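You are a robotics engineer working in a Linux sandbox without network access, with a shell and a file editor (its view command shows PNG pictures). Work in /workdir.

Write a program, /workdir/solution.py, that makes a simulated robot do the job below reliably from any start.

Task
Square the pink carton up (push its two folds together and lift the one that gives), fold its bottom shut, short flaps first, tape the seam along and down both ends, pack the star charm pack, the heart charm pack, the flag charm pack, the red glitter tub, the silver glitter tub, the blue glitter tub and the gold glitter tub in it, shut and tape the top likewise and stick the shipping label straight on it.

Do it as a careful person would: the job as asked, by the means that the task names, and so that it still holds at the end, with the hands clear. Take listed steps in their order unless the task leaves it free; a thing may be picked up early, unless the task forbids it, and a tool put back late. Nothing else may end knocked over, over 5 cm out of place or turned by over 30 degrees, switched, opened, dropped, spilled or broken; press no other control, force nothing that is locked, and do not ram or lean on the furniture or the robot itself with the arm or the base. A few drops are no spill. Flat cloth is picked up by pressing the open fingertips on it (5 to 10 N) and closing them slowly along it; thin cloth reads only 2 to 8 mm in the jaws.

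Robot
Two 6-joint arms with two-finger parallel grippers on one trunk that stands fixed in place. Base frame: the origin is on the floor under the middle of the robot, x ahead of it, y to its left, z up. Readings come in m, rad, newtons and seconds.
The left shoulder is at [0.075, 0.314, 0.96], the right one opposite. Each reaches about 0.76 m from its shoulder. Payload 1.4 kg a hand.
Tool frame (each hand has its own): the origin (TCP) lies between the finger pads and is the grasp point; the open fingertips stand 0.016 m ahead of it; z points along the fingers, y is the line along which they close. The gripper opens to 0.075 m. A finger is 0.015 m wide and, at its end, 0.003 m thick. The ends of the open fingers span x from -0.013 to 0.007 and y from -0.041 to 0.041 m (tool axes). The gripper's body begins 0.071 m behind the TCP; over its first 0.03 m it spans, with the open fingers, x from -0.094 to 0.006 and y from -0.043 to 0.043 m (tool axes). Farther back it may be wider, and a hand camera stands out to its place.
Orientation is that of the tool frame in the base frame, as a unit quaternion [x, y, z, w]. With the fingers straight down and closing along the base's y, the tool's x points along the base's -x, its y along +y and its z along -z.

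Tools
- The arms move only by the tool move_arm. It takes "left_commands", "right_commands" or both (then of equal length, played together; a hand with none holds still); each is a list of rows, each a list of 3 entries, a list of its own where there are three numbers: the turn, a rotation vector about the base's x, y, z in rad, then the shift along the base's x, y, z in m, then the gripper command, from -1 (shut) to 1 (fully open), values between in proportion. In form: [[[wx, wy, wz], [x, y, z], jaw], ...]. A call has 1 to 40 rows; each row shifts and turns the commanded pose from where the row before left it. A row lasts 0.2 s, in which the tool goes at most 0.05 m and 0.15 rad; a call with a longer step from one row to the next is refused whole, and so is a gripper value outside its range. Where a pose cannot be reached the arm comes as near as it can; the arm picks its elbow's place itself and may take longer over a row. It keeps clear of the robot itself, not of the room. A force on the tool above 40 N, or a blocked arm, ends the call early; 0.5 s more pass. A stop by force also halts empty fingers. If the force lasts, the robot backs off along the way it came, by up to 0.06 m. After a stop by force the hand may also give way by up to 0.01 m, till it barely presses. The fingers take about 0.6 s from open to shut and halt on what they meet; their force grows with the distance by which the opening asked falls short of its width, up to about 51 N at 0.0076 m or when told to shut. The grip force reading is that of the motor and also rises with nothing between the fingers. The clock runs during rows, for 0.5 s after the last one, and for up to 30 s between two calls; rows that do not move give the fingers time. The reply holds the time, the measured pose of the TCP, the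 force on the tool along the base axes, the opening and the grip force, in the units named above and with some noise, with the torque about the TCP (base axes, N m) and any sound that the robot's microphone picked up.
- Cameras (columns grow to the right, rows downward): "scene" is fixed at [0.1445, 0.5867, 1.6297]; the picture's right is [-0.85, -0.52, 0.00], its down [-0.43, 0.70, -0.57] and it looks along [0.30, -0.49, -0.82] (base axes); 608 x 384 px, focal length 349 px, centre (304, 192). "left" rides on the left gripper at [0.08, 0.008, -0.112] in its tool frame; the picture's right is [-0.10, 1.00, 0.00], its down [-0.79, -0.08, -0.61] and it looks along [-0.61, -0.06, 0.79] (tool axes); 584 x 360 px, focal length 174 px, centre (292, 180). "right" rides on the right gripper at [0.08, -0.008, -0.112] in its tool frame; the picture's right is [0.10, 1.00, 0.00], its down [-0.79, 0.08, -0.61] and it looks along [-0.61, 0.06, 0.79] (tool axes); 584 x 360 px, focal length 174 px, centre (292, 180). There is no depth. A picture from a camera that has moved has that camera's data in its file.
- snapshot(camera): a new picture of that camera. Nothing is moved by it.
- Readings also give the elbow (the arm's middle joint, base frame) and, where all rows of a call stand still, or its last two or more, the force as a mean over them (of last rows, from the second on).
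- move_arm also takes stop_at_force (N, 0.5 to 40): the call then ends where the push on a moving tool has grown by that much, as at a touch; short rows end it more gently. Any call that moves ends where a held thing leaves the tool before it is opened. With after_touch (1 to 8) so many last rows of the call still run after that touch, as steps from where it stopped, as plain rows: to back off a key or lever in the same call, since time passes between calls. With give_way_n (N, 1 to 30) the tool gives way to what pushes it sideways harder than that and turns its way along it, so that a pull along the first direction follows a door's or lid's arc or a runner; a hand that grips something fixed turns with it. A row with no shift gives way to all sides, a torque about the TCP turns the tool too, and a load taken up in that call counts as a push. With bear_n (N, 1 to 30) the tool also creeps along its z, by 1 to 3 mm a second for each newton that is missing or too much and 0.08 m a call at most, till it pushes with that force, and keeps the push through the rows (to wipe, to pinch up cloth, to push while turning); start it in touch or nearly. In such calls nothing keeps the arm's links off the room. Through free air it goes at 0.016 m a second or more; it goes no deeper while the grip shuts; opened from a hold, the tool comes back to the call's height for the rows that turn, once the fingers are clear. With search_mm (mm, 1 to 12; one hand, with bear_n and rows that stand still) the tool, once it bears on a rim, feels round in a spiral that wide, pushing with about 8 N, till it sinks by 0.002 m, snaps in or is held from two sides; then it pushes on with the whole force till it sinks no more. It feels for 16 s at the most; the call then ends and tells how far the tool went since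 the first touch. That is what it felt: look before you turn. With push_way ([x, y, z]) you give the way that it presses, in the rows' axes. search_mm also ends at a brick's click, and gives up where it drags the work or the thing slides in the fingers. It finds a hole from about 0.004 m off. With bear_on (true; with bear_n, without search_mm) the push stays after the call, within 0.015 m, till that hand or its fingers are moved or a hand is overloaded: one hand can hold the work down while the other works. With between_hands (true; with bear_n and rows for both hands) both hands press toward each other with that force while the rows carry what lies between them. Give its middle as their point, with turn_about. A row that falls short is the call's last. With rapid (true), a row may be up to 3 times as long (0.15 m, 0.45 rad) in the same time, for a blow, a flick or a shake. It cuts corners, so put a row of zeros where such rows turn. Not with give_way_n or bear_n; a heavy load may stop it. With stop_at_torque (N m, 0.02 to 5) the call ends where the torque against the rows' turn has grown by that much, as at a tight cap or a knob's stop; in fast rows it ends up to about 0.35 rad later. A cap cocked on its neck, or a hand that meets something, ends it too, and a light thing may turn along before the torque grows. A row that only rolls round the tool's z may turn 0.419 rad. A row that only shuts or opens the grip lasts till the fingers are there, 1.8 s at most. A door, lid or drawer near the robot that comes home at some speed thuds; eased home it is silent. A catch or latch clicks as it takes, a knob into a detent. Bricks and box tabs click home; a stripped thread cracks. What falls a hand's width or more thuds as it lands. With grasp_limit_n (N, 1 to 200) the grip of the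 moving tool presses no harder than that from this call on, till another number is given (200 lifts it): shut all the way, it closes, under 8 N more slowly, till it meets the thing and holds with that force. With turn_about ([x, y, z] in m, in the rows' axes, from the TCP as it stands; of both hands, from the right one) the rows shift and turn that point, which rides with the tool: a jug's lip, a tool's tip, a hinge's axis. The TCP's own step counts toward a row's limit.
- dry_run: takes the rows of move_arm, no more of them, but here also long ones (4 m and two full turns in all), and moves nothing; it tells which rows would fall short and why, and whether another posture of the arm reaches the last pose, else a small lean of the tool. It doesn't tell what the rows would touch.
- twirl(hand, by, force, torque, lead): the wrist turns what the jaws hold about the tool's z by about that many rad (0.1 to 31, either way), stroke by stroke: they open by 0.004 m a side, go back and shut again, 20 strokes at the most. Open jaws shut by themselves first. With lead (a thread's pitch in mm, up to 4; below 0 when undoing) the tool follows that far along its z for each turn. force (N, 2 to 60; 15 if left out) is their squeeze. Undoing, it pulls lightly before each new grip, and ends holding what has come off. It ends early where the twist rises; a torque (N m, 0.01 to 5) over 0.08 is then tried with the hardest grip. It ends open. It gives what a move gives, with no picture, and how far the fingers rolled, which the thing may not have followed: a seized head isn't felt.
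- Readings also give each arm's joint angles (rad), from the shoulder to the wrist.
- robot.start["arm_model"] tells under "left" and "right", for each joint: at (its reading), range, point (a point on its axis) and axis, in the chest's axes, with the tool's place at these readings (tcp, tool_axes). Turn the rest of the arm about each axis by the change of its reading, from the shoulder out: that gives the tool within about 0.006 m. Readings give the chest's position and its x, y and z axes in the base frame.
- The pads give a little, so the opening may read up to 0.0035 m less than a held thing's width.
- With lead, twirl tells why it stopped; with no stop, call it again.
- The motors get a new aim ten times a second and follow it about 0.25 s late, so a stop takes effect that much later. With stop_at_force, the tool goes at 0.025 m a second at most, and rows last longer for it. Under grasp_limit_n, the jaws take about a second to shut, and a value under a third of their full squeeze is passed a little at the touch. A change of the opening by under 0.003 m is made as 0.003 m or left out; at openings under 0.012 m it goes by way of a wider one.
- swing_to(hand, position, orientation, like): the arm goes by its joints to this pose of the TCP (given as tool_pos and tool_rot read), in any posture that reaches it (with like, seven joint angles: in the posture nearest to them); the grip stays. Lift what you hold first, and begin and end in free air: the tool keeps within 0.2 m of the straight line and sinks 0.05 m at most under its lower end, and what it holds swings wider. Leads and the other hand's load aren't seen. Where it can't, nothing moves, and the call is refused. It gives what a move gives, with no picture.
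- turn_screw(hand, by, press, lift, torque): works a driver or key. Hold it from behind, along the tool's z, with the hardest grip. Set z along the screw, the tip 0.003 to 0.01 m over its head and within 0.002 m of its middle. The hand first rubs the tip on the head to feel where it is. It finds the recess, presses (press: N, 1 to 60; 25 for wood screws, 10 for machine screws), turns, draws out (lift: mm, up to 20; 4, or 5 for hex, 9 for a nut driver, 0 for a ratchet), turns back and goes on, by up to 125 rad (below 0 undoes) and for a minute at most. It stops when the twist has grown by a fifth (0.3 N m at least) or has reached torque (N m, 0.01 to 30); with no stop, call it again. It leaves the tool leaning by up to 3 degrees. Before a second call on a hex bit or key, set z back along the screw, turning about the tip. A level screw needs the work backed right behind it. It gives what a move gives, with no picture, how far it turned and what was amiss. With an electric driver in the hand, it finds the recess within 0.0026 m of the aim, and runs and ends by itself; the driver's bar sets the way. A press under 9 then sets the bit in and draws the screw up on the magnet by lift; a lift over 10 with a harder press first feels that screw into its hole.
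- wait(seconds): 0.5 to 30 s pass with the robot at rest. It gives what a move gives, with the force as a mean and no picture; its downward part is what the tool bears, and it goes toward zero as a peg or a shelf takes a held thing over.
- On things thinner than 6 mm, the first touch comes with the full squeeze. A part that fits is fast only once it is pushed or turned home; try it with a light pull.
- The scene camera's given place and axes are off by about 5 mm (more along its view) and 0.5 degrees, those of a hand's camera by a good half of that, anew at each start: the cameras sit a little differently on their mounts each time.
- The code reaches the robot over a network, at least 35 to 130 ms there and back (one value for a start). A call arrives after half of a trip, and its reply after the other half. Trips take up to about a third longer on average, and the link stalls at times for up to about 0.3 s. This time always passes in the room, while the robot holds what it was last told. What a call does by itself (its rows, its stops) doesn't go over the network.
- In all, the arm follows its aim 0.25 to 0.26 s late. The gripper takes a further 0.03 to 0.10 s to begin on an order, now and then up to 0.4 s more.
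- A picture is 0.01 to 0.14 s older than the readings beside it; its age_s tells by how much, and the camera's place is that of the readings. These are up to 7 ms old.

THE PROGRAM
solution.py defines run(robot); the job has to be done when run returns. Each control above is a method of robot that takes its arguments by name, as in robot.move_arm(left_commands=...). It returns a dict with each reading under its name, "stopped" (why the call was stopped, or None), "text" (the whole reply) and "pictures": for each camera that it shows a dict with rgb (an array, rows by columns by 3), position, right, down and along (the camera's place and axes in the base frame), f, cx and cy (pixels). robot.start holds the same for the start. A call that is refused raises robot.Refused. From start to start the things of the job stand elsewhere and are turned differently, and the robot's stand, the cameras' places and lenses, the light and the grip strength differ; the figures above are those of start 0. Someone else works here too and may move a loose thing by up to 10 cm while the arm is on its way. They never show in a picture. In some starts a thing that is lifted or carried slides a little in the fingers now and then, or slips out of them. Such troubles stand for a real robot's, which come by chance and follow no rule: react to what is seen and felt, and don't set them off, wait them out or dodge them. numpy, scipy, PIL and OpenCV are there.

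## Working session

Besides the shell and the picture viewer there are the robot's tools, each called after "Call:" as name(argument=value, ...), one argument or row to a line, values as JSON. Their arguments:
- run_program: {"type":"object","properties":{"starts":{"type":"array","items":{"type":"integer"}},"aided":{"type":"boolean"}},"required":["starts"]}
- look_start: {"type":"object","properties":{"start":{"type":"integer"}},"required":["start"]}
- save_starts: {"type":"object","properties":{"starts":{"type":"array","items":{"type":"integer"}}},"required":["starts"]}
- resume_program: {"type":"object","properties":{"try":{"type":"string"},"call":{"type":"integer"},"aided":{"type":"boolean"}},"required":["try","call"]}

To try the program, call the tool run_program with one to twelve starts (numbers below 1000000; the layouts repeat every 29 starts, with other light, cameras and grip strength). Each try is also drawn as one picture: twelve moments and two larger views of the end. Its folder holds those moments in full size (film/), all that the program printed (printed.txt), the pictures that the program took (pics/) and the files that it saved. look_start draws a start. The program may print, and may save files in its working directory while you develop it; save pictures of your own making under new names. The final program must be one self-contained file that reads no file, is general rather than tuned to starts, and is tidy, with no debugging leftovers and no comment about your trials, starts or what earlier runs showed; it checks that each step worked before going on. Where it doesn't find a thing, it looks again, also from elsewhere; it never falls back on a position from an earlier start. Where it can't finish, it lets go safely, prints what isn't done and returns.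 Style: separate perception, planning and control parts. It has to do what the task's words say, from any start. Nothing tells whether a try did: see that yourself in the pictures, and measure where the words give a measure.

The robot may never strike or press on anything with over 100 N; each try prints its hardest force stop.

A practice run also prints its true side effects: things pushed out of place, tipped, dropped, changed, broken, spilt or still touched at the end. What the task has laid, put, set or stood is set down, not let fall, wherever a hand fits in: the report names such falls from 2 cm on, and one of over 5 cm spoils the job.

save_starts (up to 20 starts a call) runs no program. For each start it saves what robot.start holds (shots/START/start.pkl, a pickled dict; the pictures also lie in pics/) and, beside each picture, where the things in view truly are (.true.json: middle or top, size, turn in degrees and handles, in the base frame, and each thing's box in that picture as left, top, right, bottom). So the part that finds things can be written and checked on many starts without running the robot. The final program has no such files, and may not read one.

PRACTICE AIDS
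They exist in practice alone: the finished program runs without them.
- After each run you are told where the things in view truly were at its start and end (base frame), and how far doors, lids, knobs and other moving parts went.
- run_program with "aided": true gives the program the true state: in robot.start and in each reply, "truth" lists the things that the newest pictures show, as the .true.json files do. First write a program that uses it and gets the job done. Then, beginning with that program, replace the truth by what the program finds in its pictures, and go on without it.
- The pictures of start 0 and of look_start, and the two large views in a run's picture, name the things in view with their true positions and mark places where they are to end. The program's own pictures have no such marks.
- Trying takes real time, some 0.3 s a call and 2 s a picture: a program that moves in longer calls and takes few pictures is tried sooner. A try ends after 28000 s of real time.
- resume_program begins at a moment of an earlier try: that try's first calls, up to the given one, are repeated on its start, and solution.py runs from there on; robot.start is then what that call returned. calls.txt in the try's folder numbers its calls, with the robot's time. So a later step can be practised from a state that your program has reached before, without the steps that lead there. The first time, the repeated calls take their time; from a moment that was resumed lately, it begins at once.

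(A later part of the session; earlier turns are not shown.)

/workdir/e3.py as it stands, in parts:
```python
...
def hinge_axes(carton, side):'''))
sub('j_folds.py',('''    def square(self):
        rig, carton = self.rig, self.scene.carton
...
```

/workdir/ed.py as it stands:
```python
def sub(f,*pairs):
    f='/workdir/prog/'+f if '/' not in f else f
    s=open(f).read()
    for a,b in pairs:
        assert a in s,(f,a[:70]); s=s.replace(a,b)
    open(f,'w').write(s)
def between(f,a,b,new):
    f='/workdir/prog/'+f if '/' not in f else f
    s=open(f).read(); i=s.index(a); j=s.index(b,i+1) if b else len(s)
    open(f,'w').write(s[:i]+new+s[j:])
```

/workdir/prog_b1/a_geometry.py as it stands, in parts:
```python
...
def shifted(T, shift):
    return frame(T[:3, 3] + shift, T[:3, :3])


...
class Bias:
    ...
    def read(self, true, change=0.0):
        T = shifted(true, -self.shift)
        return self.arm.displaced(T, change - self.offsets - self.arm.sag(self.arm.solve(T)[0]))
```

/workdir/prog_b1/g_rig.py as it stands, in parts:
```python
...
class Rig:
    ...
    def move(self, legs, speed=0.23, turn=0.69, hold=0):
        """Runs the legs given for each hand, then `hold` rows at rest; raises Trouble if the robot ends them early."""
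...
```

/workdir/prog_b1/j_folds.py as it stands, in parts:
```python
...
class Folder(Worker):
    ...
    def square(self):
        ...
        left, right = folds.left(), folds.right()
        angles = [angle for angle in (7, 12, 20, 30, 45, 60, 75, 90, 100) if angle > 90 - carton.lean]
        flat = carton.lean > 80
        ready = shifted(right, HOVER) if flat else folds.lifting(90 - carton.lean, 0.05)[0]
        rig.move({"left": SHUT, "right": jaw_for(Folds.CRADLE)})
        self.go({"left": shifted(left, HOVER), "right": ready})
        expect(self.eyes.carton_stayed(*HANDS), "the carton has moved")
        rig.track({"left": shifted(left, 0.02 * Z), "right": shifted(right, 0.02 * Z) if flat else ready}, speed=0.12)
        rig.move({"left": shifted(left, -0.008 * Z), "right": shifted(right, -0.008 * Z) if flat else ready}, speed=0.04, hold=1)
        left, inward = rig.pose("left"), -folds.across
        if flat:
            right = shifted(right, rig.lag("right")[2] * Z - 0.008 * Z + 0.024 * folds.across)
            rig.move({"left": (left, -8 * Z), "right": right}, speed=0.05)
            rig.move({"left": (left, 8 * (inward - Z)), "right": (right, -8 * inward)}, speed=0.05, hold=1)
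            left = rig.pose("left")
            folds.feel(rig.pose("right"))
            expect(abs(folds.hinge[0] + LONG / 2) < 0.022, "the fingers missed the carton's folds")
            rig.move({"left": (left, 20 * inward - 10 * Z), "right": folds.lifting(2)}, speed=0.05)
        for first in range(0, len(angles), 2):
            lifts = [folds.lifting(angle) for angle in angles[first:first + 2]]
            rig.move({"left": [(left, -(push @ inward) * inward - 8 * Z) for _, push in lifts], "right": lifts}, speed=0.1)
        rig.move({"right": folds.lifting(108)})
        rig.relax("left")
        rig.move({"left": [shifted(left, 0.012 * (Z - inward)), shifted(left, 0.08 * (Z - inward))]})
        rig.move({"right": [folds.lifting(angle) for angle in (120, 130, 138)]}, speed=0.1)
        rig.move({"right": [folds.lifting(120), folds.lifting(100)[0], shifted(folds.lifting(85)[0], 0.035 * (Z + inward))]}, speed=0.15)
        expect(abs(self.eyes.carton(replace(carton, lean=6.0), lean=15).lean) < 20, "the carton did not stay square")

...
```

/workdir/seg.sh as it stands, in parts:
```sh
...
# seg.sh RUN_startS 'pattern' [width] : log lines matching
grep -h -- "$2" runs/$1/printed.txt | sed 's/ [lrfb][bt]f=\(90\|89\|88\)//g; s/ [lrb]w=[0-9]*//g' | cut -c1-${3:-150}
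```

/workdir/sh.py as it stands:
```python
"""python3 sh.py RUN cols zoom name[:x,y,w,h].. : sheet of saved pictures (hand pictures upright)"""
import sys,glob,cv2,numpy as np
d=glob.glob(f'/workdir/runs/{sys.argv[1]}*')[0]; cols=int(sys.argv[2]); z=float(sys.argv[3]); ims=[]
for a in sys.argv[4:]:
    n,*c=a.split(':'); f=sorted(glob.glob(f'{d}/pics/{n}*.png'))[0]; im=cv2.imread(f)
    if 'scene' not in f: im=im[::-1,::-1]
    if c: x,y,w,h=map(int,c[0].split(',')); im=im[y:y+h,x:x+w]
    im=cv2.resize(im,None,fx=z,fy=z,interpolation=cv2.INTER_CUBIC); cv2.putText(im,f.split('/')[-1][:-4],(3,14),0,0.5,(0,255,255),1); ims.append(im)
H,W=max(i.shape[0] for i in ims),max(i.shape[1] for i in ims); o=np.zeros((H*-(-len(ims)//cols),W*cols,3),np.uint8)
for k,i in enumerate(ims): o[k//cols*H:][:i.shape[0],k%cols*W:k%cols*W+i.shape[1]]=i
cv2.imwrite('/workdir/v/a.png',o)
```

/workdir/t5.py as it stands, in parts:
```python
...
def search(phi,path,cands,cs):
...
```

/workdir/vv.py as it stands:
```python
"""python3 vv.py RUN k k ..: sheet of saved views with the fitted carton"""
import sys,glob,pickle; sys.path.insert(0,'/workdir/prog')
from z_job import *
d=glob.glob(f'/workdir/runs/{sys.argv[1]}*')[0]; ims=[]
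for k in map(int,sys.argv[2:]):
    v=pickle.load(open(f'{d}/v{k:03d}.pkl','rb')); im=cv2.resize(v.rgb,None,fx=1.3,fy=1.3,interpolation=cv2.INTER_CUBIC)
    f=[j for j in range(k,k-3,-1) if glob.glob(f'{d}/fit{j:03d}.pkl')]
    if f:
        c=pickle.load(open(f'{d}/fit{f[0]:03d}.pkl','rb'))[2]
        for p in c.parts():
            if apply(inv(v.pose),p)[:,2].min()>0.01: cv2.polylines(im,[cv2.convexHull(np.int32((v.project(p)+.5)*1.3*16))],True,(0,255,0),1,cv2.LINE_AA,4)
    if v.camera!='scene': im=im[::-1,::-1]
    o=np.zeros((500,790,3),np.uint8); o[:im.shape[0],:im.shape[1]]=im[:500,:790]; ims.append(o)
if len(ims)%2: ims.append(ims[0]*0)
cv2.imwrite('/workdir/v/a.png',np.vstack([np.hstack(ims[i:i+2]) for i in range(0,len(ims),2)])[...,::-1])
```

```bash
cd /workdir; grep -n "square:5" runs/058_start18/printed.txt | head -5 | cut -c1-220; grep -n "snapshot\|move_arm" runs/058_start18/calls.txt | sed -n 74,88p | cut -c1-110; ls runs/058_start18/pics | sed -n 28,46p | tr '\n' ' '
```

```text
25:[116] square:52 l(399,16,750) e(-4,-6,0) F(-5,15,5) w0 r(410,-354,792) e(-1,15,1) F(1,-14,-1) w50 | C(400,-104,742) y-86 t0 bw=169 lw=11 rw=11
26:[118] square:52 l(400,17,751) e(-3,-6,0) F(0,5,7) w0 r(415,-346,830) e(5,5,-5) F(1,-8,-1) w50 | C(401,-104,751) y-85 t5 bw=166 lw=14 rw=14
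27:[119] square:52 l(408,22,751) e(5,-1,1) F(-2,9,12) w0 r(419,-301,874) e(10,-15,-9) F(2,-16,10) w50 | C(405,-98,742) y-86 t0 bw=136 lw=44 rw=44
30:## TROUBLE call 85 t=121 square the carton up: the arm was stopped: stopped in row 4 (right hand): the force on the tool passed its limit at 43 N (the readings are fro ['square:52', 'move:130', 'play:153']
31:[121] square:52 l(408,23,751) e(-1,1,-1) F(-2,4,6) w0 r(451,-286,881) e(0,0,0) F(-3,-5,5) w50 | C(405,-97,742) y-86 t0 bw=130 lw=50 rw=50
79:79 116.2 s move_arm
80:80 116.2 s snapshot
81:81 117.6 s move_arm
82:82 117.7 s snapshot
83:83 119.3 s move_arm
84:84 119.3 s snapshot
85:85 120.7 s move_arm
86:86 120.7 s snapshot
87:87 122.3 s move_arm
88:88 122.4 s snapshot
89:89 125.7 s move_arm
92:92 127.2 s snapshot
93:93 127.3 s snapshot
94:94 127.4 s snapshot
95:95 132.7 s move_arm
029_left.png 033_right.json 033_right.png 036_right.json 036_right.png 038_right.json 038_right.png 041_right.json 041_right.png 044_right.json 044_right.png 046_right.json 046_right.png 049_right.json 049_right.png 051_right.json 051_right.png 054_right.json 054_right.png 
```

```bash
cd /workdir; sed -i 's#d=glob.glob(f./workdir/runs/{sys.argv\[1\]}\*.)\[0\]#d=sorted(glob.glob(f"/workdir/runs/{sys.argv[1]}*"))[0]#' sh.py vv.py; python3 sh.py 058_start18 4 2 080:200,100,200,160 082:200,100,200,160 084:200,100,200,160 086:200,100,200,160 && echo ok
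```

```text
Traceback (most recent call last):
  File "/workdir/sh.py", line 5, in <module>
    n,*c=a.split(':'); f=sorted(glob.glob(f'{d}/pics/{n}*.png'))[0]; im=cv2.imread(f)
                         ~~~~~~~~~~~~~~~~~~~~~~~~~~~~~~~~~~~~~~~^^^
IndexError: list index out of range
```

View /workdir/v/a.png

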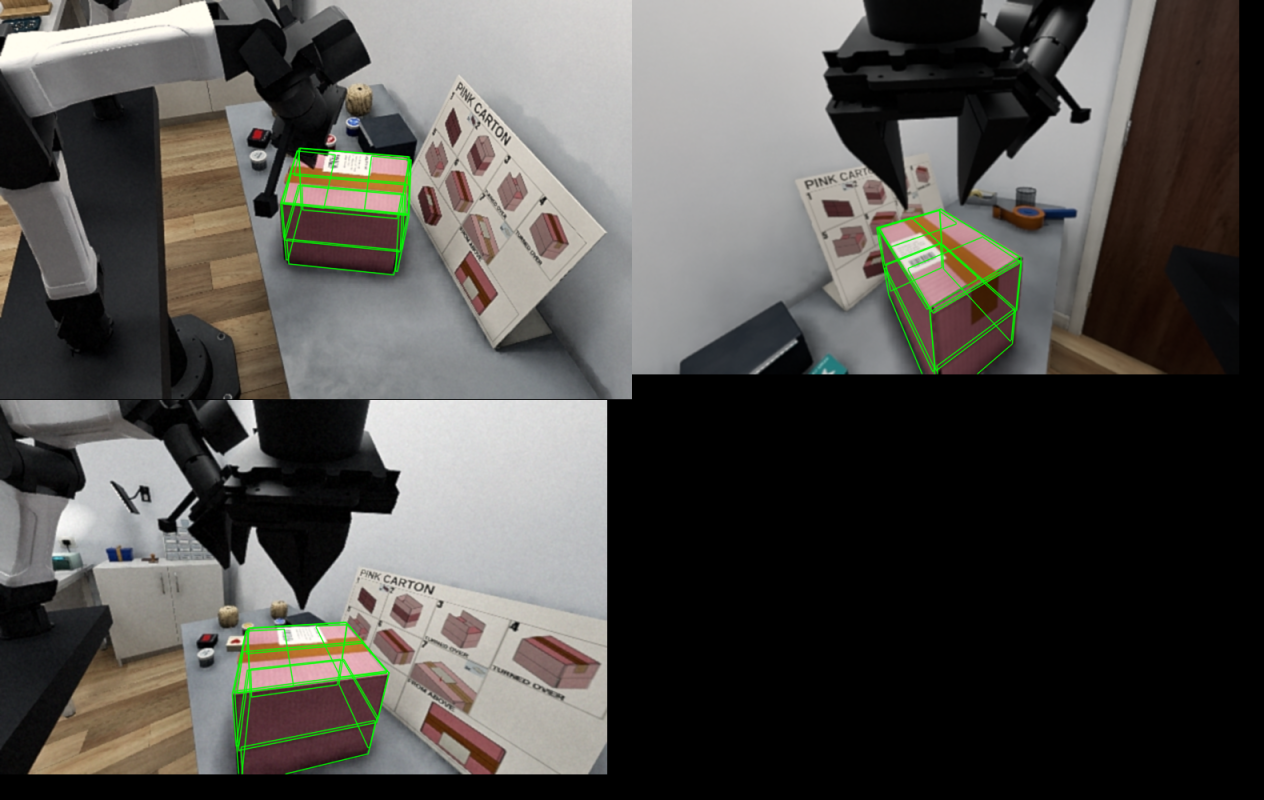

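```bash
cd /workdir; ls runs/058_start18/pics | grep png | tr '\n' ' '; echo; ls runs/058_start10/pics | grep -c png;  ls runs/058_start10/pics | grep png | tail -20 | tr '\n' ' '; ls runs/058_start18/film; cat sh.py | head -3
```

```text
000_left.png 000_right.png 000_scene.png 004_scene.png 007_left.png 009_left.png 012_left.png 014_left.png 017_left.png 019_left.png 022_left.png 024_left.png 027_left.png 029_left.png 033_right.png 036_right.png 038_right.png 041_right.png 044_right.png 046_right.png 049_right.png 051_right.png 054_right.png 062_left.png 076_left.png 079_scene.png 081_scene.png 082_left.png 083_right.png 085_scene.png 087_scene.png 089_scene.png 091_scene.png 093_scene.png 095_scene.png 097_scene.png 099_scene.png 101_scene.png 103_scene.png 107_scene.png 108_left.png 109_right.png 111_scene.png 112_left.png 113_right.png 115_scene.png 117_scene.png 118_left.png 119_right.png 121_scene.png 123_scene.png 125_scene.png 129_scene.png 130_left.png 131_right.png 133_scene.png 134_left.png 135_right.png 137_scene.png 139_scene.png 140_left.png 141_right.png 143_scene.png 145_scene.png 146_scene.png 
220
483_scene.png 485_scene.png 486_right.png 488_scene.png 489_left.png 490_right.png 492_scene.png 493_left.png 494_right.png 497_right.png 499_scene.png 501_scene.png 503_scene.png 505_scene.png 506_right.png 508_scene.png 509_scene.png 517_right.png 519_right.png 521_right.png 00_0s.png
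01_22s.png
02_47s.png
03_72s.png
04_102s.png
05_112s.png
06_115s.png
07_121s.png
08_134s.png
09_142s.png
10_156s.png
11_165s.png
"""python3 sh.py RUN cols zoom name[:x,y,w,h].. : sheet of saved pictures (hand pictures upright)"""
import sys,glob,cv2,numpy as np
d=sorted(glob.glob(f"/workdir/runs/{sys.argv[1]}*"))[0]; cols=int(sys.argv[2]); z=float(sys.argv[3]); ims=[]
```

```bash
cd /workdir; python3 sh.py 058_start18 4 2.2 093:220,130,180,160 095:220,130,180,160 097:220,130,180,160 099:220,130,180,160 && echo ok
```

```text
ok
```

View /workdir/v/a.png

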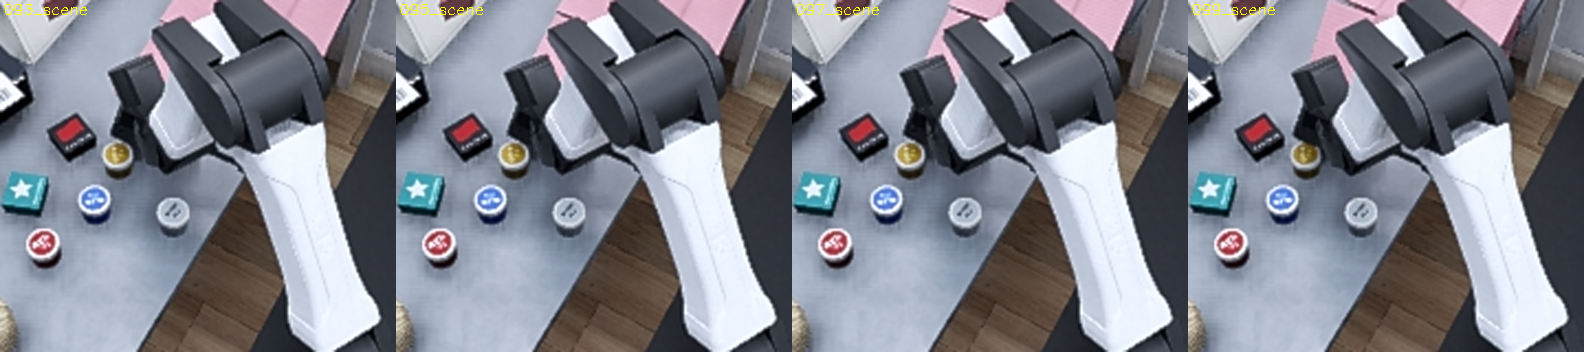

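```bash
cd /workdir; python3 - <<'E'
from ed import *
sub('j_folds.py',('''        rig.move({"left": shifted(left, -0.008 * Z), "right": shifted(right, -0.008 * Z) if flat else ready}, speed=0.04, hold=1)
''','''        rig.move({"left": (shifted(left, -0.002 * Z), -7 * Z), "right": shifted(right, -0.004 * Z) if flat else ready}, speed=0.04, hold=1)
'''),
('''            right = shifted(right, rig.lag("right")[2] * Z - 0.008 * Z + 0.024 * folds.across)
            rig.move({"left": (left, -8 * Z), "right": right}, speed=0.05)
''','''            right = shifted(right, (rig.lag("right")[2] - 0.002) * Z + 0.024 * folds.across)
            rig.move({"left": (left, -8 * Z), "right": [shifted(right, 0.003 * Z - 0.022 * folds.across), right]}, speed=0.05)
'''),('(120, 130, 138)','(120, 129, 135)'))
E
for s in 16 25 10; do echo "-- $s"; awk '/long flaps: t=/{f=1} f' runs/058_start$s/printed.txt | sed 's/ [lrfb][bt]f=\(90\|89\|88\|87\)//g; s/ [lrb]w=[0-9]*//g' | grep -v "descend\|let_go\|grip:" | head -22 | cut -c1-190; done
```

```text
-- 16
     left=54     right=43== 8 fold the bottom's long flaps: t=327.1 call 307
   gun [60] (421,-689,769) y16 d(1,0,0)(0,0,0) a0.51 n70 err(0,0,0) -0.3
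   gun [61] (427,-693,769) y16 d(6,1,-1)(0,-9,1) a0.47 n50 err(3,1,-2) 0.1
[341] take:202 r(372,-725,796) e(0,-4,-7) F(1,-4,-6) w22 G(-2,0,1) R(356,-444,-119) dG(1,-2,1) Rt(356,-441,-117) | C(544,-77,866) y148 t90 bbf=43 fbf=51
   gun [62] (656,-243,1067) y-52 d(3,1,1)(0,-5,0) a0.69 n74 err(3,-2,-2) -15.6
   carton [63, 64] (508,-142) y-33 l0 f(54,43,88,88) a0.69 n136 err(6,-1,1) -1.0 | C(544,-77,866) y148 t90 bbf=43 fbf=51
   carton [63, 64] (508,-142) y-33 l0 f(54,43,88,88) a0.69 n136 err(6,-1,1) -1.0 | C(544,-77,866) y148 t90 bbf=43 fbf=51
[354] hold_shut:181 l(440,-97,983) e(-1,2,-6) F(6,-6,2) w75 G(0,-1,3) R(161,6,2) dG(0,-5,2) Rt(166,-5,-1) | C(544,-77,866) y148 t90 bbf=43 fbf=51
[355] hold_shut:184 l(442,-99,970) e(1,0,0) F(4,-3,4) w62 G(0,-1,3) R(161,6,2) dG(0,-5,2) Rt(166,-5,-1) | C(548,-76,866) y147 t90 bbf=54 fbf=56
[356] hold_shut:184 l(441,-101,959) e(0,-2,1) F(0,-2,6) w49 G(0,-1,3) R(161,6,2) dG(0,-5,2) Rt(166,-5,-1) | C(549,-74,866) y147 t90 bbf=62 fbf=69
[357] hold_shut:184 l(443,-100,946) e(1,-1,-1) F(-4,4,6) w42 G(0,-1,3) R(161,6,2) dG(0,-5,2) Rt(166,-5,-1) | C(549,-74,866) y147 t90 bbf=78 fbf=80
[358] hold_shut:184 l(442,-100,936) e(0,-1,0) F(-3,4,8) w39 G(0,-1,3) R(161,6,2) dG(0,-5,2) Rt(166,-5,-1) | C(549,-74,866) y147 t90
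[360] start:61 r(614,-200,1052) e(-4,1,-9) F(9,-1,-2) w22 G(-1,2,5) R(129,-6,-63) dG(0,-5,2) Rt(135,-18,-67) | C(549,-74,866) y147 t90
[360] start:62 l(442,-99,934) e(0,0,-2) F(2,-2,13) w39 G(-1,2,5) R(133,-2,-60) dG(2,-5,2) Rt(140,-14,-65) | C(549,-74,866) y147 t90
[362] press:18 r(605,-191,1065) e(-1,3,4) F(10,-2,-1) w22 G(1,1,5) R(120,6,-50) dG(1,-5,1) Rt(122,-6,-55) | C(549,-74,866) y147 t90
[362] press:18 r(607,-190,1066) e(0,3,5) F(5,-3,-4) w22 G(3,1,7) R(123,8,-49) dG(2,-5,0) Rt(122,-6,-56) | C(549,-74,866) y147 t90
[363] press:18 r(607,-190,1066) e(1,3,5) F(2,-3,-8) w22 G(4,1,6) R(125,8,-49) dG(2,-5,0) Rt(122,-6,-55) | C(549,-74,866) y147 t90
[364] press:18 r(608,-190,1067) e(2,3,6) F(6,-4,-6) w22 G(5,1,7) R(127,8,-48) dG(2,-5,0) Rt(122,-6,-55) | C(549,-73,867) y147 t90
[365] press:18 r(608,-190,1067) e(2,3,6) F(5,-4,-6) w22 G(5,0,6) R(126,9,-48) dG(1,-5,0) Rt(121,-5,-54) | C(549,-73,867) y147 t90

## TROUBLE call 352 t=365 tape the bottom: the tape doesn't take ['tape:90', 'start:69']
Trying again: the tape doesn't take.
-- 25
     left=55     right=40== 8 fold the bottom's long flaps: t=363.2 call 313
   gun [63] (319,-734,769) y5 d(-2,0,0)(0,0,0) a0.63 n91 err(-1,0,0) 0.1
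   gun [64] (325,-735,775) y5 d(5,0,5)(1,-11,0) a0.45 n48 err(1,2,3) -0.0
[378] take:202 r(266,-760,796) e(0,-3,-7) F(0,-1,-6) w22 G(-5,-1,-1) R(372,-524,-119) dG(-1,-5,0) Rt(375,-520,-105) | C(545,-77,866) y142 t90 bbf=40 fbf=52
   gun [65] (634,-253,1065) y-64 d(4,0,6)(0,-7,0) a0.76 n82 err(5,0,-3) -13.7
   carton [66, 67] (500,-139) y-39 l-3 f(55,40,88,88) a0.67 n111 err(0,-1,1) -1.3 | C(545,-77,866) y142 t90 bbf=40 fbf=52
   carton [66, 67] (500,-139) y-39 l-3 f(55,40,88,88) a0.67 n111 err(0,-1,1) -1.3 | C(545,-77,866) y142 t90 bbf=40 fbf=52
[392] hold_shut:181 l(437,-87,987) e(-2,1,-6) F(6,-5,2) w75 G(4,5,3) R(156,8,1) dG(1,-6,1) Rt(160,-14,-2) | C(545,-77,866) y142 t90 bbf=40 fbf=52
[393] hold_shut:184 l(437,-89,969) e(-1,0,-1) F(4,-4,4) w62 G(4,5,3) R(157,8,1) dG(1,-6,1) Rt(160,-14,-2) | C(546,-75,866) y140 t90 bbf=52 fbf=56
[394] hold_shut:184 l(438,-91,957) e(-1,-2,-1) F(3,-5,6) w49 G(4,5,3) R(157,8,1) dG(1,-6,1) Rt(160,-14,-2) | C(546,-75,866) y140 t90 bbf=63 fbf=69
[395] hold_shut:184 l(440,-90,948) e(1,-1,2) F(-5,2,6) w42 G(4,5,3) R(157,8,1) dG(1,-6,1) Rt(160,-14,-2) | C(546,-75,866) y140 t90 bbf=73 fbf=76
[396] hold_shut:184 l(440,-89,935) e(1,0,-1) F(-2,0,10) w39 G(4,5,2) R(157,8,1) dG(1,-6,1) Rt(160,-14,-2) | C(546,-75,866) y140 t90
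[398] start:61 r(602,-211,1055) e(-2,0,-7) F(7,-1,-2) w22 G(1,5,2) R(134,-5,-61) dG(0,-6,1) Rt(140,-25,-62) | C(546,-75,866) y140 t90
[399] start:62 l(440,-89,933) e(1,0,-2) F(0,0,10) w39 G(4,5,3) R(139,-1,-58) dG(0,-7,1) Rt(142,-24,-60) | C(546,-75,866) y140 t90
[400] press:18 r(591,-199,1064) e(-1,3,2) F(9,-2,-3) w22 G(5,6,4) R(121,6,-52) dG(1,-6,0) Rt(121,-17,-55) | C(545,-74,867) y140 t90
[401] press:18 r(592,-199,1065) e(0,3,4) F(7,-3,-4) w22 G(6,5,6) R(124,7,-50) dG(1,-6,0) Rt(121,-17,-55) | C(545,-74,867) y140 t90
[402] press:18 r(593,-199,1066) e(1,3,4) F(6,-4,-5) w22 G(7,4,5) R(125,7,-50) dG(1,-7,0) Rt(121,-17,-54) | C(545,-74,867) y140 t90
[403] press:18 r(593,-199,1068) e(1,3,7) F(1,-5,-7) w22 G(8,4,5) R(125,7,-47) dG(0,-6,0) Rt(119,-18,-51) | C(544,-73,869) y140 t90
[404] press:18 r(592,-198,1066) e(0,3,4) F(11,-6,-2) w22 G(8,4,6) R(123,6,-50) dG(-1,-6,-1) Rt(117,-18,-55) | C(542,-73,866) y139 t90

## TROUBLE call 358 t=404 tape the bottom: the tape doesn't take ['tape:90', 'start:69']
Trying again: the tape doesn't take.
-- 10
     left=54     right=43== 8 fold the bottom's long flaps: t=365.8 call 318
   gun [67] (409,-644,769) y21 d(-1,1,0)(0,0,0) a0.54 n80 err(-1,2,0) -0.4
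   gun [68] (416,-643,768) y21 d(7,0,-1)(1,-10,1) a0.37 n40 err(1,3,-4) -0.2
[381] take:202 r(366,-682,795) e(2,-3,-8) F(0,-1,-8) w22 G(-4,-3,-1) R(316,-398,-119) dG(0,-3,1) Rt(317,-392,-109) | C(543,-78,866) y148 t90 bbf=44 fbf=52
   gun [69] (654,-243,1065) y-50 d(4,0,4)(0,-5,1) a0.76 n84 err(2,0,0) -9.6
   carton [70, 71] (501,-145) y-32 l-1 f(53,44,88,88) a0.86 n168 err(-1,-1,1) -0.3 | C(543,-78,866) y148 t90 bbf=44 fbf=52
[395] hold_shut:181 l(432,-98,980) e(-3,4,-7) F(5,-7,2) w75 G(1,4,2) R(165,0,-3) dG(1,-2,1) Rt(169,-8,-5) | C(543,-78,866) y148 t90 bbf=44 fbf=51
[396] hold_shut:184 l(436,-102,969) e(1,0,-1) F(4,-5,3) w63 G(1,4,2) R(165,0,-3) dG(1,-2,1) Rt(169,-8,-5) | C(545,-77,866) y148 t90 bbf=54 fbf=57
[398] hold_shut:184 l(436,-104,960) e(1,-2,2) F(1,-2,6) w49 G(1,4,2) R(165,0,-3) dG(1,-2,1) Rt(169,-8,-5) | C(546,-76,866) y148 t90 bbf=64 fbf=69
[399] hold_shut:184 l(436,-103,945) e(1,-1,-1) F(3,-3,9) w42 G(1,4,2) R(165,0,-3) dG(1,-2,1) Rt(169,-8,-5) | C(546,-76,866) y148 t90 bbf=80 fbf=81
[400] hold_shut:184 l(436,-103,937) e(1,-1,1) F(0,-1,9) w38 G(1,4,2) R(165,0,-3) dG(1,-2,1) Rt(169,-8,-5) | C(546,-76,866) y148 t90
[402] start:61 r(606,-204,1057) e(-5,3,-6) F(8,-1,-2) w22 G(-3,6,1) R(127,-5,-60) dG(0,-2,2) Rt(139,-13,-62) | C(546,-76,866) y148 t90
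[403] start:62 l(436,-102,934) e(1,0,-2) F(-1,0,10) w38 G(1,6,4) R(133,-1,-57) dG(2,-2,1) Rt(139,-10,-61) | C(546,-76,866) y148 t90
[404] press:18 r(598,-198,1067) e(0,1,3) F(10,-3,-2) w22 G(2,5,4) R(122,5,-51) dG(0,-2,1) Rt(125,-6,-55) | C(546,-76,866) y148 t90
      ! {'heard': 'rip'}
[405] press:18 r(600,-197,1069) e(2,1,6) F(11,-3,-2) w22 G(4,5,5) R(125,6,-48) dG(2,-2,0) Rt(126,-3,-53) | C(546,-75,867) y148 t90
[406] press:18 r(600,-197,1069) e(2,1,6) F(8,-2,-4) w22 G(4,5,5) R(125,6,-48) dG(2,-2,0) Rt(126,-3,-53) | C(546,-75,867) y148 t90
      ! {'heard': 'rip'}
[408] press:18 r(596,-193,1092) e(3,2,3) F(4,-2,-6) w22 G(5,5,5) R(125,9,-25) dG(1,-2,0) Rt(122,-2,-30) | C(545,-75,867) y148 t90
      ! {'heard': 'rip'}
[409] press:18 r(589,-190,1113) e(1,2,3) F(6,-2,-6) w22 G(4,5,5) R(124,6,-3) dG(-1,-2,0) Rt(123,-6,-8) | C(545,-75,867) y148 t90
[410] press:18 r(582,-190,1118) e(0,-3,-4) F(6,-2,-5) w22 G(4,6,4) R(123,-4,3) dG(2,-2,0) Rt(122,-15,-2) | C(545,-75,867) y148 t90
```

```bash
cd /workdir; cat gt.py | head -30; python3 - <<'E'
import re,glob
for d in sorted(glob.glob('runs/058_start*')):
    L=open(d+'/printed.txt').read().split('\n')
    for i,l in enumerate(L):
        if ' start:62' in l:
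            guns=[re.search(r'd\(.*? a\S+',x)[0] for x in L[max(0,i-16):i] if x.startswith('   gun')][-2:]
            n=0; ok=False; last=''
            for x in L[i+1:i+9]:
                if 'rip' in x: ok=True; continue
                if 'press' in x: n+=1; last=x
                if (ok and n>=2) or 'TROUBLE' in x: break
            m=re.search(r'R\(.*',last)[0]
            c=[x for x in L[:i] if x.startswith('   carton')][-1]
            print(d[9:],'TOOK' if ok else 'no  ',n,guns,m[:75],re.search(r' y\S+ l\S+',c)[0])
E
```

```text
import sys,pickle; sys.path.insert(0,'/workdir/prog')
from z_job import *
from scipy.optimize import least_squares
np.set_printoptions(precision=3,suppress=True,linewidth=200)
def true_gun(t,G0):
    def res(w):
        R=G0[:3,:3]@Rotation.from_rotvec(w).as_matrix()
        return np.r_[(R@vec(-0.094,-0.0175,0)-(vec(*t['handles'][0])-t['centre']))*1e3, (np.degrees(np.arccos(R[2,2]))-t['tilt'])*2, wrap(bearing(R[:,0])-t['yaw'])*2*np.hypot(*R[:2,0])]
    r=least_squares(res,np.zeros(3)); return frame(t['centre'],G0[:3,:3]@Rotation.from_rotvec(r.x).as_matrix()),r.fun
def delta(A,B):
    D=inv(A)@B; return np.round(D[:3,3]*1e3,1),np.round(np.degrees(rotvec(D[:3,:3])),1)
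start10 TOOK 2 ['d(7,0,-1)(1,-10,1) a0.37', 'd(4,0,4)(0,-5,1) a0.76'] R(125,6,-48) dG(2,-2,0) Rt(126,-3,-53) | C(546,-75,867) y148 t90 bbf=90 bw=  y-32 l-1
start16 no   5 ['d(6,1,-1)(0,-9,1) a0.47', 'd(3,1,1)(0,-5,0) a0.69'] R(126,9,-48) dG(1,-5,0) Rt(121,-5,-54) | C(549,-73,867) y147 t90 bbf=90 bw=  y-33 l0
start16 no   5 ['d(6,0,-1)(0,-5,0) a0.40', 'd(5,1,1)(0,-3,0) a0.71'] R(124,8,-49) dG(1,0,-1) Rt(118,5,-55) | C(534,-71,868) y144 t90 bbf=90 bw=9  y-37 l-0
start2 TOOK 2 ['d(8,-1,3)(1,-11,0) a0.36', 'd(5,0,6)(0,-5,0) a0.69'] R(129,5,-49) dG(1,-2,0) Rt(126,-8,-53) | C(491,-72,866) y148 t90 bbf=90 bw=  y-32 l1
start2 TOOK 2 ['d(8,-1,2)(0,-12,0) a0.35', 'd(8,-1,4)(0,-10,0) a0.67'] R(128,5,-48) dG(0,-2,0) Rt(125,-9,-53) | C(490,-69,866) y150 t90 bbf=90 bw=  y-31 l0
start2 TOOK 2 ['d(8,0,1)(1,-11,0) a0.35', 'd(5,0,4)(0,-4,0) a0.69'] R(127,6,-50) dG(2,-2,0) Rt(125,-3,-55) | C(487,-87,793) y-36 t90 btf=90 bw=  y-36 l0
start2 TOOK 2 ['d(9,-1,-1)(1,-6,-1) a0.31', 'd(6,0,4)(0,-4,0) a0.64'] R(127,8,-48) dG(1,-2,-1) Rt(124,-3,-53) | C(491,-87,792) y-34 t90 btf=90 bw  y-34 l1
start22 no   5 ['d(11,-1,-7)(1,-5,0) a0.34', 'd(10,0,-5)(0,-7,1) a0.36'] R(123,9,-53) dG(2,1,0) Rt(119,11,-60) | C(544,-78,866) y148 t90 bbf=90 bw=9  y-32 l1
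start25 no   5 ['d(5,0,5)(1,-11,0) a0.45', 'd(4,0,6)(0,-7,0) a0.76'] R(123,6,-50) dG(-1,-6,-1) Rt(117,-18,-55) | C(542,-73,866) y139 t90 bbf=90   y-39 l-3
start25 no   5 ['d(6,-1,6)(1,-11,0) a0.45', 'd(8,0,1)(0,0,-1) a0.67'] R(123,8,-48) dG(2,-10,0) Rt(118,-24,-56) | C(530,-70,869) y134 t90 bbf=90 b  y-45 l-3
start25 no   5 ['d(6,0,4)(0,-11,0) a0.46', 'd(4,0,5)(0,-6,0) a0.75'] R(124,11,-47) dG(2,-6,0) Rt(121,-11,-54) | C(516,-67,869) y128 t90 bbf=90 b  y-52 l-2
start4 TOOK 2 ['d(8,-1,-1)(1,-6,0) a0.56', 'd(9,-1,-2)(0,-8,0) a0.76'] R(126,8,-48) dG(0,4,-1) Rt(123,16,-51) | C(492,-77,866) y148 t90 bbf=90 bw=  y-32 l1
start4 TOOK 2 ['d(6,-1,-1)(1,-9,0) a0.49', 'd(7,-1,-2)(0,-10,0) a0.79'] R(128,10,-49) dG(0,2,-1) Rt(123,12,-51) | C(501,-80,866) y151 t90 bbf=90 bw  y-29 l1
start7 no   5 ['d(8,-1,-2)(1,-10,0) a0.35', 'd(8,0,-1)(0,-7,1) a0.37'] R(128,10,-47) dG(1,0,-1) Rt(121,9,-51) | C(529,-64,869) y147 t90 bbf=90 bw=  y-34 l-1
start7 no   5 ['d(9,-1,-3)(1,-10,0) a0.36', 'd(6,0,-1)(0,-5,0) a0.38'] R(126,6,-48) dG(0,0,-1) Rt(120,6,-52) | C(513,-58,868) y146 t90 bbf=90 bw=9  y-35 l-0
start7 TOOK 2 ['d(10,0,-2)(1,-6,1) a0.36', 'd(7,0,-1)(0,1,0) a0.32'] R(120,8,-48) dG(0,2,0) Rt(119,12,-54) | C(498,-51,866) y144 t90 bbf=90 bw=9  y-37 l2
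```

```bash
cd /workdir; for s in 16 7; do awk '/tape doesn.t take \[/{c++} c==1' runs/058_start$s/printed.txt | sed 's/ [lrfb][bt]f=\(90\|89\|88\|87\)//g; s/ [lrb]w=[0-9]*//g' | head -7 | cut -c1-230; done
```

```text
## TROUBLE call 352 t=365 tape the bottom: the tape doesn't take ['tape:90', 'start:69']
Trying again: the tape doesn't take.
      ! {'heard': 'rip'}
[368] back_off:45 l(432,-91,1001) e(3,-3,2) F(-4,4,-2) w39 r(593,-204,1127) e(0,2,3) F(-7,1,-9) w22 G(1,-2,3) R(121,-9,12) dG(-1,-5,2) Rt(124,-22,9) | C(536,-72,866) y144 t90 bbf=52 fbf=52
      ! {'heard': 'snap'}
[377] put:244 r(375,-719,770) e(-2,1,0) F(-3,8,-2) w22 G(-6,0,1) R(357,-432,-138) dG(1,-6,1) Rt(360,-427,-125) | C(536,-72,866) y144 t90 bbf=52 fbf=52
[378] put:246 r(377,-720,762) e(0,0,4) F(-2,3,4) w22 G(-5,1,0) R(359,-433,-144) dG(1,-6,1) Rt(363,-430,-131) | C(536,-72,866) y144 t90 bbf=52 fbf=52
## TROUBLE call 426 t=458 tape the bottom: the tape doesn't take ['tape:90', 'start:69']
Trying again: the tape doesn't take.
[460] back_off:45 l(409,-82,998) e(2,-3,1) F(-3,2,-3) w39 r(569,-207,1128) e(-1,0,1) F(-6,0,-7) w22 G(3,0,2) R(124,-11,10) dG(0,0,1) Rt(123,-12,8) | C(516,-61,866) y146 t90 bbf=52 fbf=52
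[470] put:244 r(327,-739,776) e(-1,1,1) F(-1,2,-2) w22 G(-12,-1,0) R(358,-460,-137) dG(1,-2,0) Rt(367,-453,-133) | C(516,-61,866) y146 t90 bbf=52 fbf=52
[472] put:246 r(326,-739,763) e(-2,1,0) F(-3,4,3) w22 G(-11,-2,-1) R(359,-462,-150) dG(0,-1,1) Rt(366,-453,-146) | C(516,-61,866) y146 t90 bbf=52 fbf=52
[473] put:249 r(327,-740,764) e(-1,0,0) F(-1,9,2) w22 G(-12,-2,-1) R(359,-462,-149) dG(0,-1,0) Rt(367,-453,-146) | C(516,-61,866) y146 t90 bbf=52 fbf=52
[474] let_go:34 r(326,-742,764) e(-2,-3,1) F(0,-4,2) w60 | C(516,-61,866) y146 t90 bbf=52 fbf=52
```

```bash
cd /workdir; wc -l prog/*.py; cat prog/k_tape.py; cat tr.sh seg.sh
```

```text
   218 prog/a_geometry.py
   211 prog/b_things.py
   271 prog/c_sight.py
   203 prog/d_finders.py
    47 prog/e_routes.py
   566 prog/f_poses.py
   207 prog/g_rig.py
   146 prog/h_eyes.py
   278 prog/i_carry.py
   185 prog/j_folds.py
   104 prog/k_tape.py
    73 prog/l_turn.py
    79 prog/m_pack.py
    74 prog/n_label.py
   105 prog/z_job.py
  2767 total
from j_folds import *

# ---------------------------------------------------------------------------------------------------------------------
# Control: taping
# ---------------------------------------------------------------------------------------------------------------------


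class Taper(Worker):
    """Tapes the seam of the end that is up: the right hand rolls the gun, the left one holds the carton."""

    FORCE, EASED = 5.5, 4.8

    def __init__(self, rig, eyes, gunner, folder):
        super().__init__(rig, eyes)
        self.gunner, self.folder, self.stops = gunner, folder, 0

    def press(self, seam, station, force):
        self.rig.move({"right": (seam.gun(station) @ self.gunner.held, -force * seam.normal(station))}, speed=0.05)

    def roll(self, seam, stations):
        """Leads the roller through stations with an even force, following the surface where it is flat."""
        rig, held = self.rig, self.gunner.held
        for station in stations:
            *_, slope, share = station
            for _ in range(3):
                if not self.go_on(lambda: self.press(seam, station, share * (self.EASED if slope == -90 else self.FORCE))):
                    continue
                if share == 1 and slope % 90:
                    break
                if share == 1:
                    seam.feel(station, rig.pose("right") @ inv(held))
                    rig.hands["right"].aim = seam.gun(station) @ held
                rig.correct("right", gain=0.5 if share == 1 else 0.8)
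                if share == 1 or np.linalg.norm(seam.miss(station, rig.pose("right") @ inv(held))) < 0.006:
                    break

    def go_on(self, motion):
        """Tells whether a motion ran to its end. A few stops are put up with, as the tape ties the gun to the carton till it is cut."""
        try:
            motion()
        except Trouble:
            self.stops += 1
            if self.stops > 4 or not self.gunner.holds():
                raise
            return False
        return True

    def prepare(self):
        """Takes the gun to the far end of the carton, and shuts the flaps."""
        scene, gunner = self.scene, self.gunner
        self.go({"left": vantage("left", scene.carton, scene.solids())})
        gunner.take_for_taping(scene.working_room())
        self.go({"right": Seam(scene.carton).gun(Seam.READY) @ gunner.held})
        gunner.gauge()
        self.eyes.carton(scene.carton, ["left"], lean=2)
        self.folder.hold_shut()

    def start(self, seam):
        """Presses the tape's end on the far wall, harder and harder till it is heard to take."""
        rig, held = self.rig, self.gunner.held
        rig.track({"right": [seam.gun(Seam.READY) @ held, seam.gun(Seam.START, 0.015) @ held]}, speed=0.1)
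        rig.move({"left": -14 * Z})
        rig.correct("right")
        rig.heard = ""
        for force in (3, 5.5, 7, 8.5, 10):
            self.press(seam, Seam.START, force)
            if force > 3 and "rip" in rig.heard:
                return
        raise Trouble("the tape doesn't take")

    def steady(self, carton):
        """Takes the left fingers off the flaps, which the tape now holds, and bears down beside the tape's way."""
        rig = self.rig
        rig.relax("left")
        rig.move({"left": [astride(carton, 90, 0.02)[0], (steadying(carton, 0.025), SHUT)]}, speed=0.12)
        rig.correct("left")
        rig.move({"left": [steadying(carton, 0.002), (steadying(carton), -18 * Z)]}, speed=0.05)
        rig.correct("left", gain=0.5)

    def taped(self):
        carton = self.scene.carton
        return not carton.loose() and min(tape_cover(self.eyes.latest, carton)) > 0.7

    def tape(self):
        if self.taped():
            return
        self.prepare()
        rig, scene, gunner = self.rig, self.scene, self.gunner
        carton, seam, self.stops = scene.carton, Seam(scene.carton), 0
        self.start(seam)
        self.roll(seam, [Seam.START] + Seam.RISE)
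        self.go_on(lambda: self.steady(carton))
        self.roll(seam, Seam.RUN + Seam.FALL)
        for last in Seam.CUT:
            self.roll(seam, [last])
            if "snap" in rig.heard:
                break
        rig.relax()
        rig.move({"right": seam.gun(last, 0.02) @ gunner.held}, speed=0.06)
        rig.move({"left": steadying(carton, 0.05), "right": shifted(seam.gun(last, 0.03), 0.09 * Z) @ gunner.held}, speed=0.12)
        expect("snap" in rig.heard, "the tape was not cut")
        gunner.put(gunner.berth)
        self.eyes.carton(carton, lean=2)
        expect(self.taped(), "the tape doesn't lie along the seam and down the wall")
#!/bin/bash
# troubles of a batch
for d in runs/$1_start*; do echo "--- ${d#runs/} last: $(grep '^== ' $d/printed.txt | tail -1)"; grep -h '^## TROUBLE\|^Traceback\|Error' $d/printed.txt | sed 's/^## TROUBLE //; s/the arm was stopped/STOP/' | tr -d "'" | cut -c1-${2:-190}; done
#!/bin/bash
# seg.sh RUN_startS 'pattern' [width] : log lines matching
grep -h -- "$2" runs/$1/printed.txt | sed 's/ [lrfb][bt]f=\(90\|89\|88\)//g; s/ [lrb]w=[0-9]*//g' | cut -c1-${3:-150}
```

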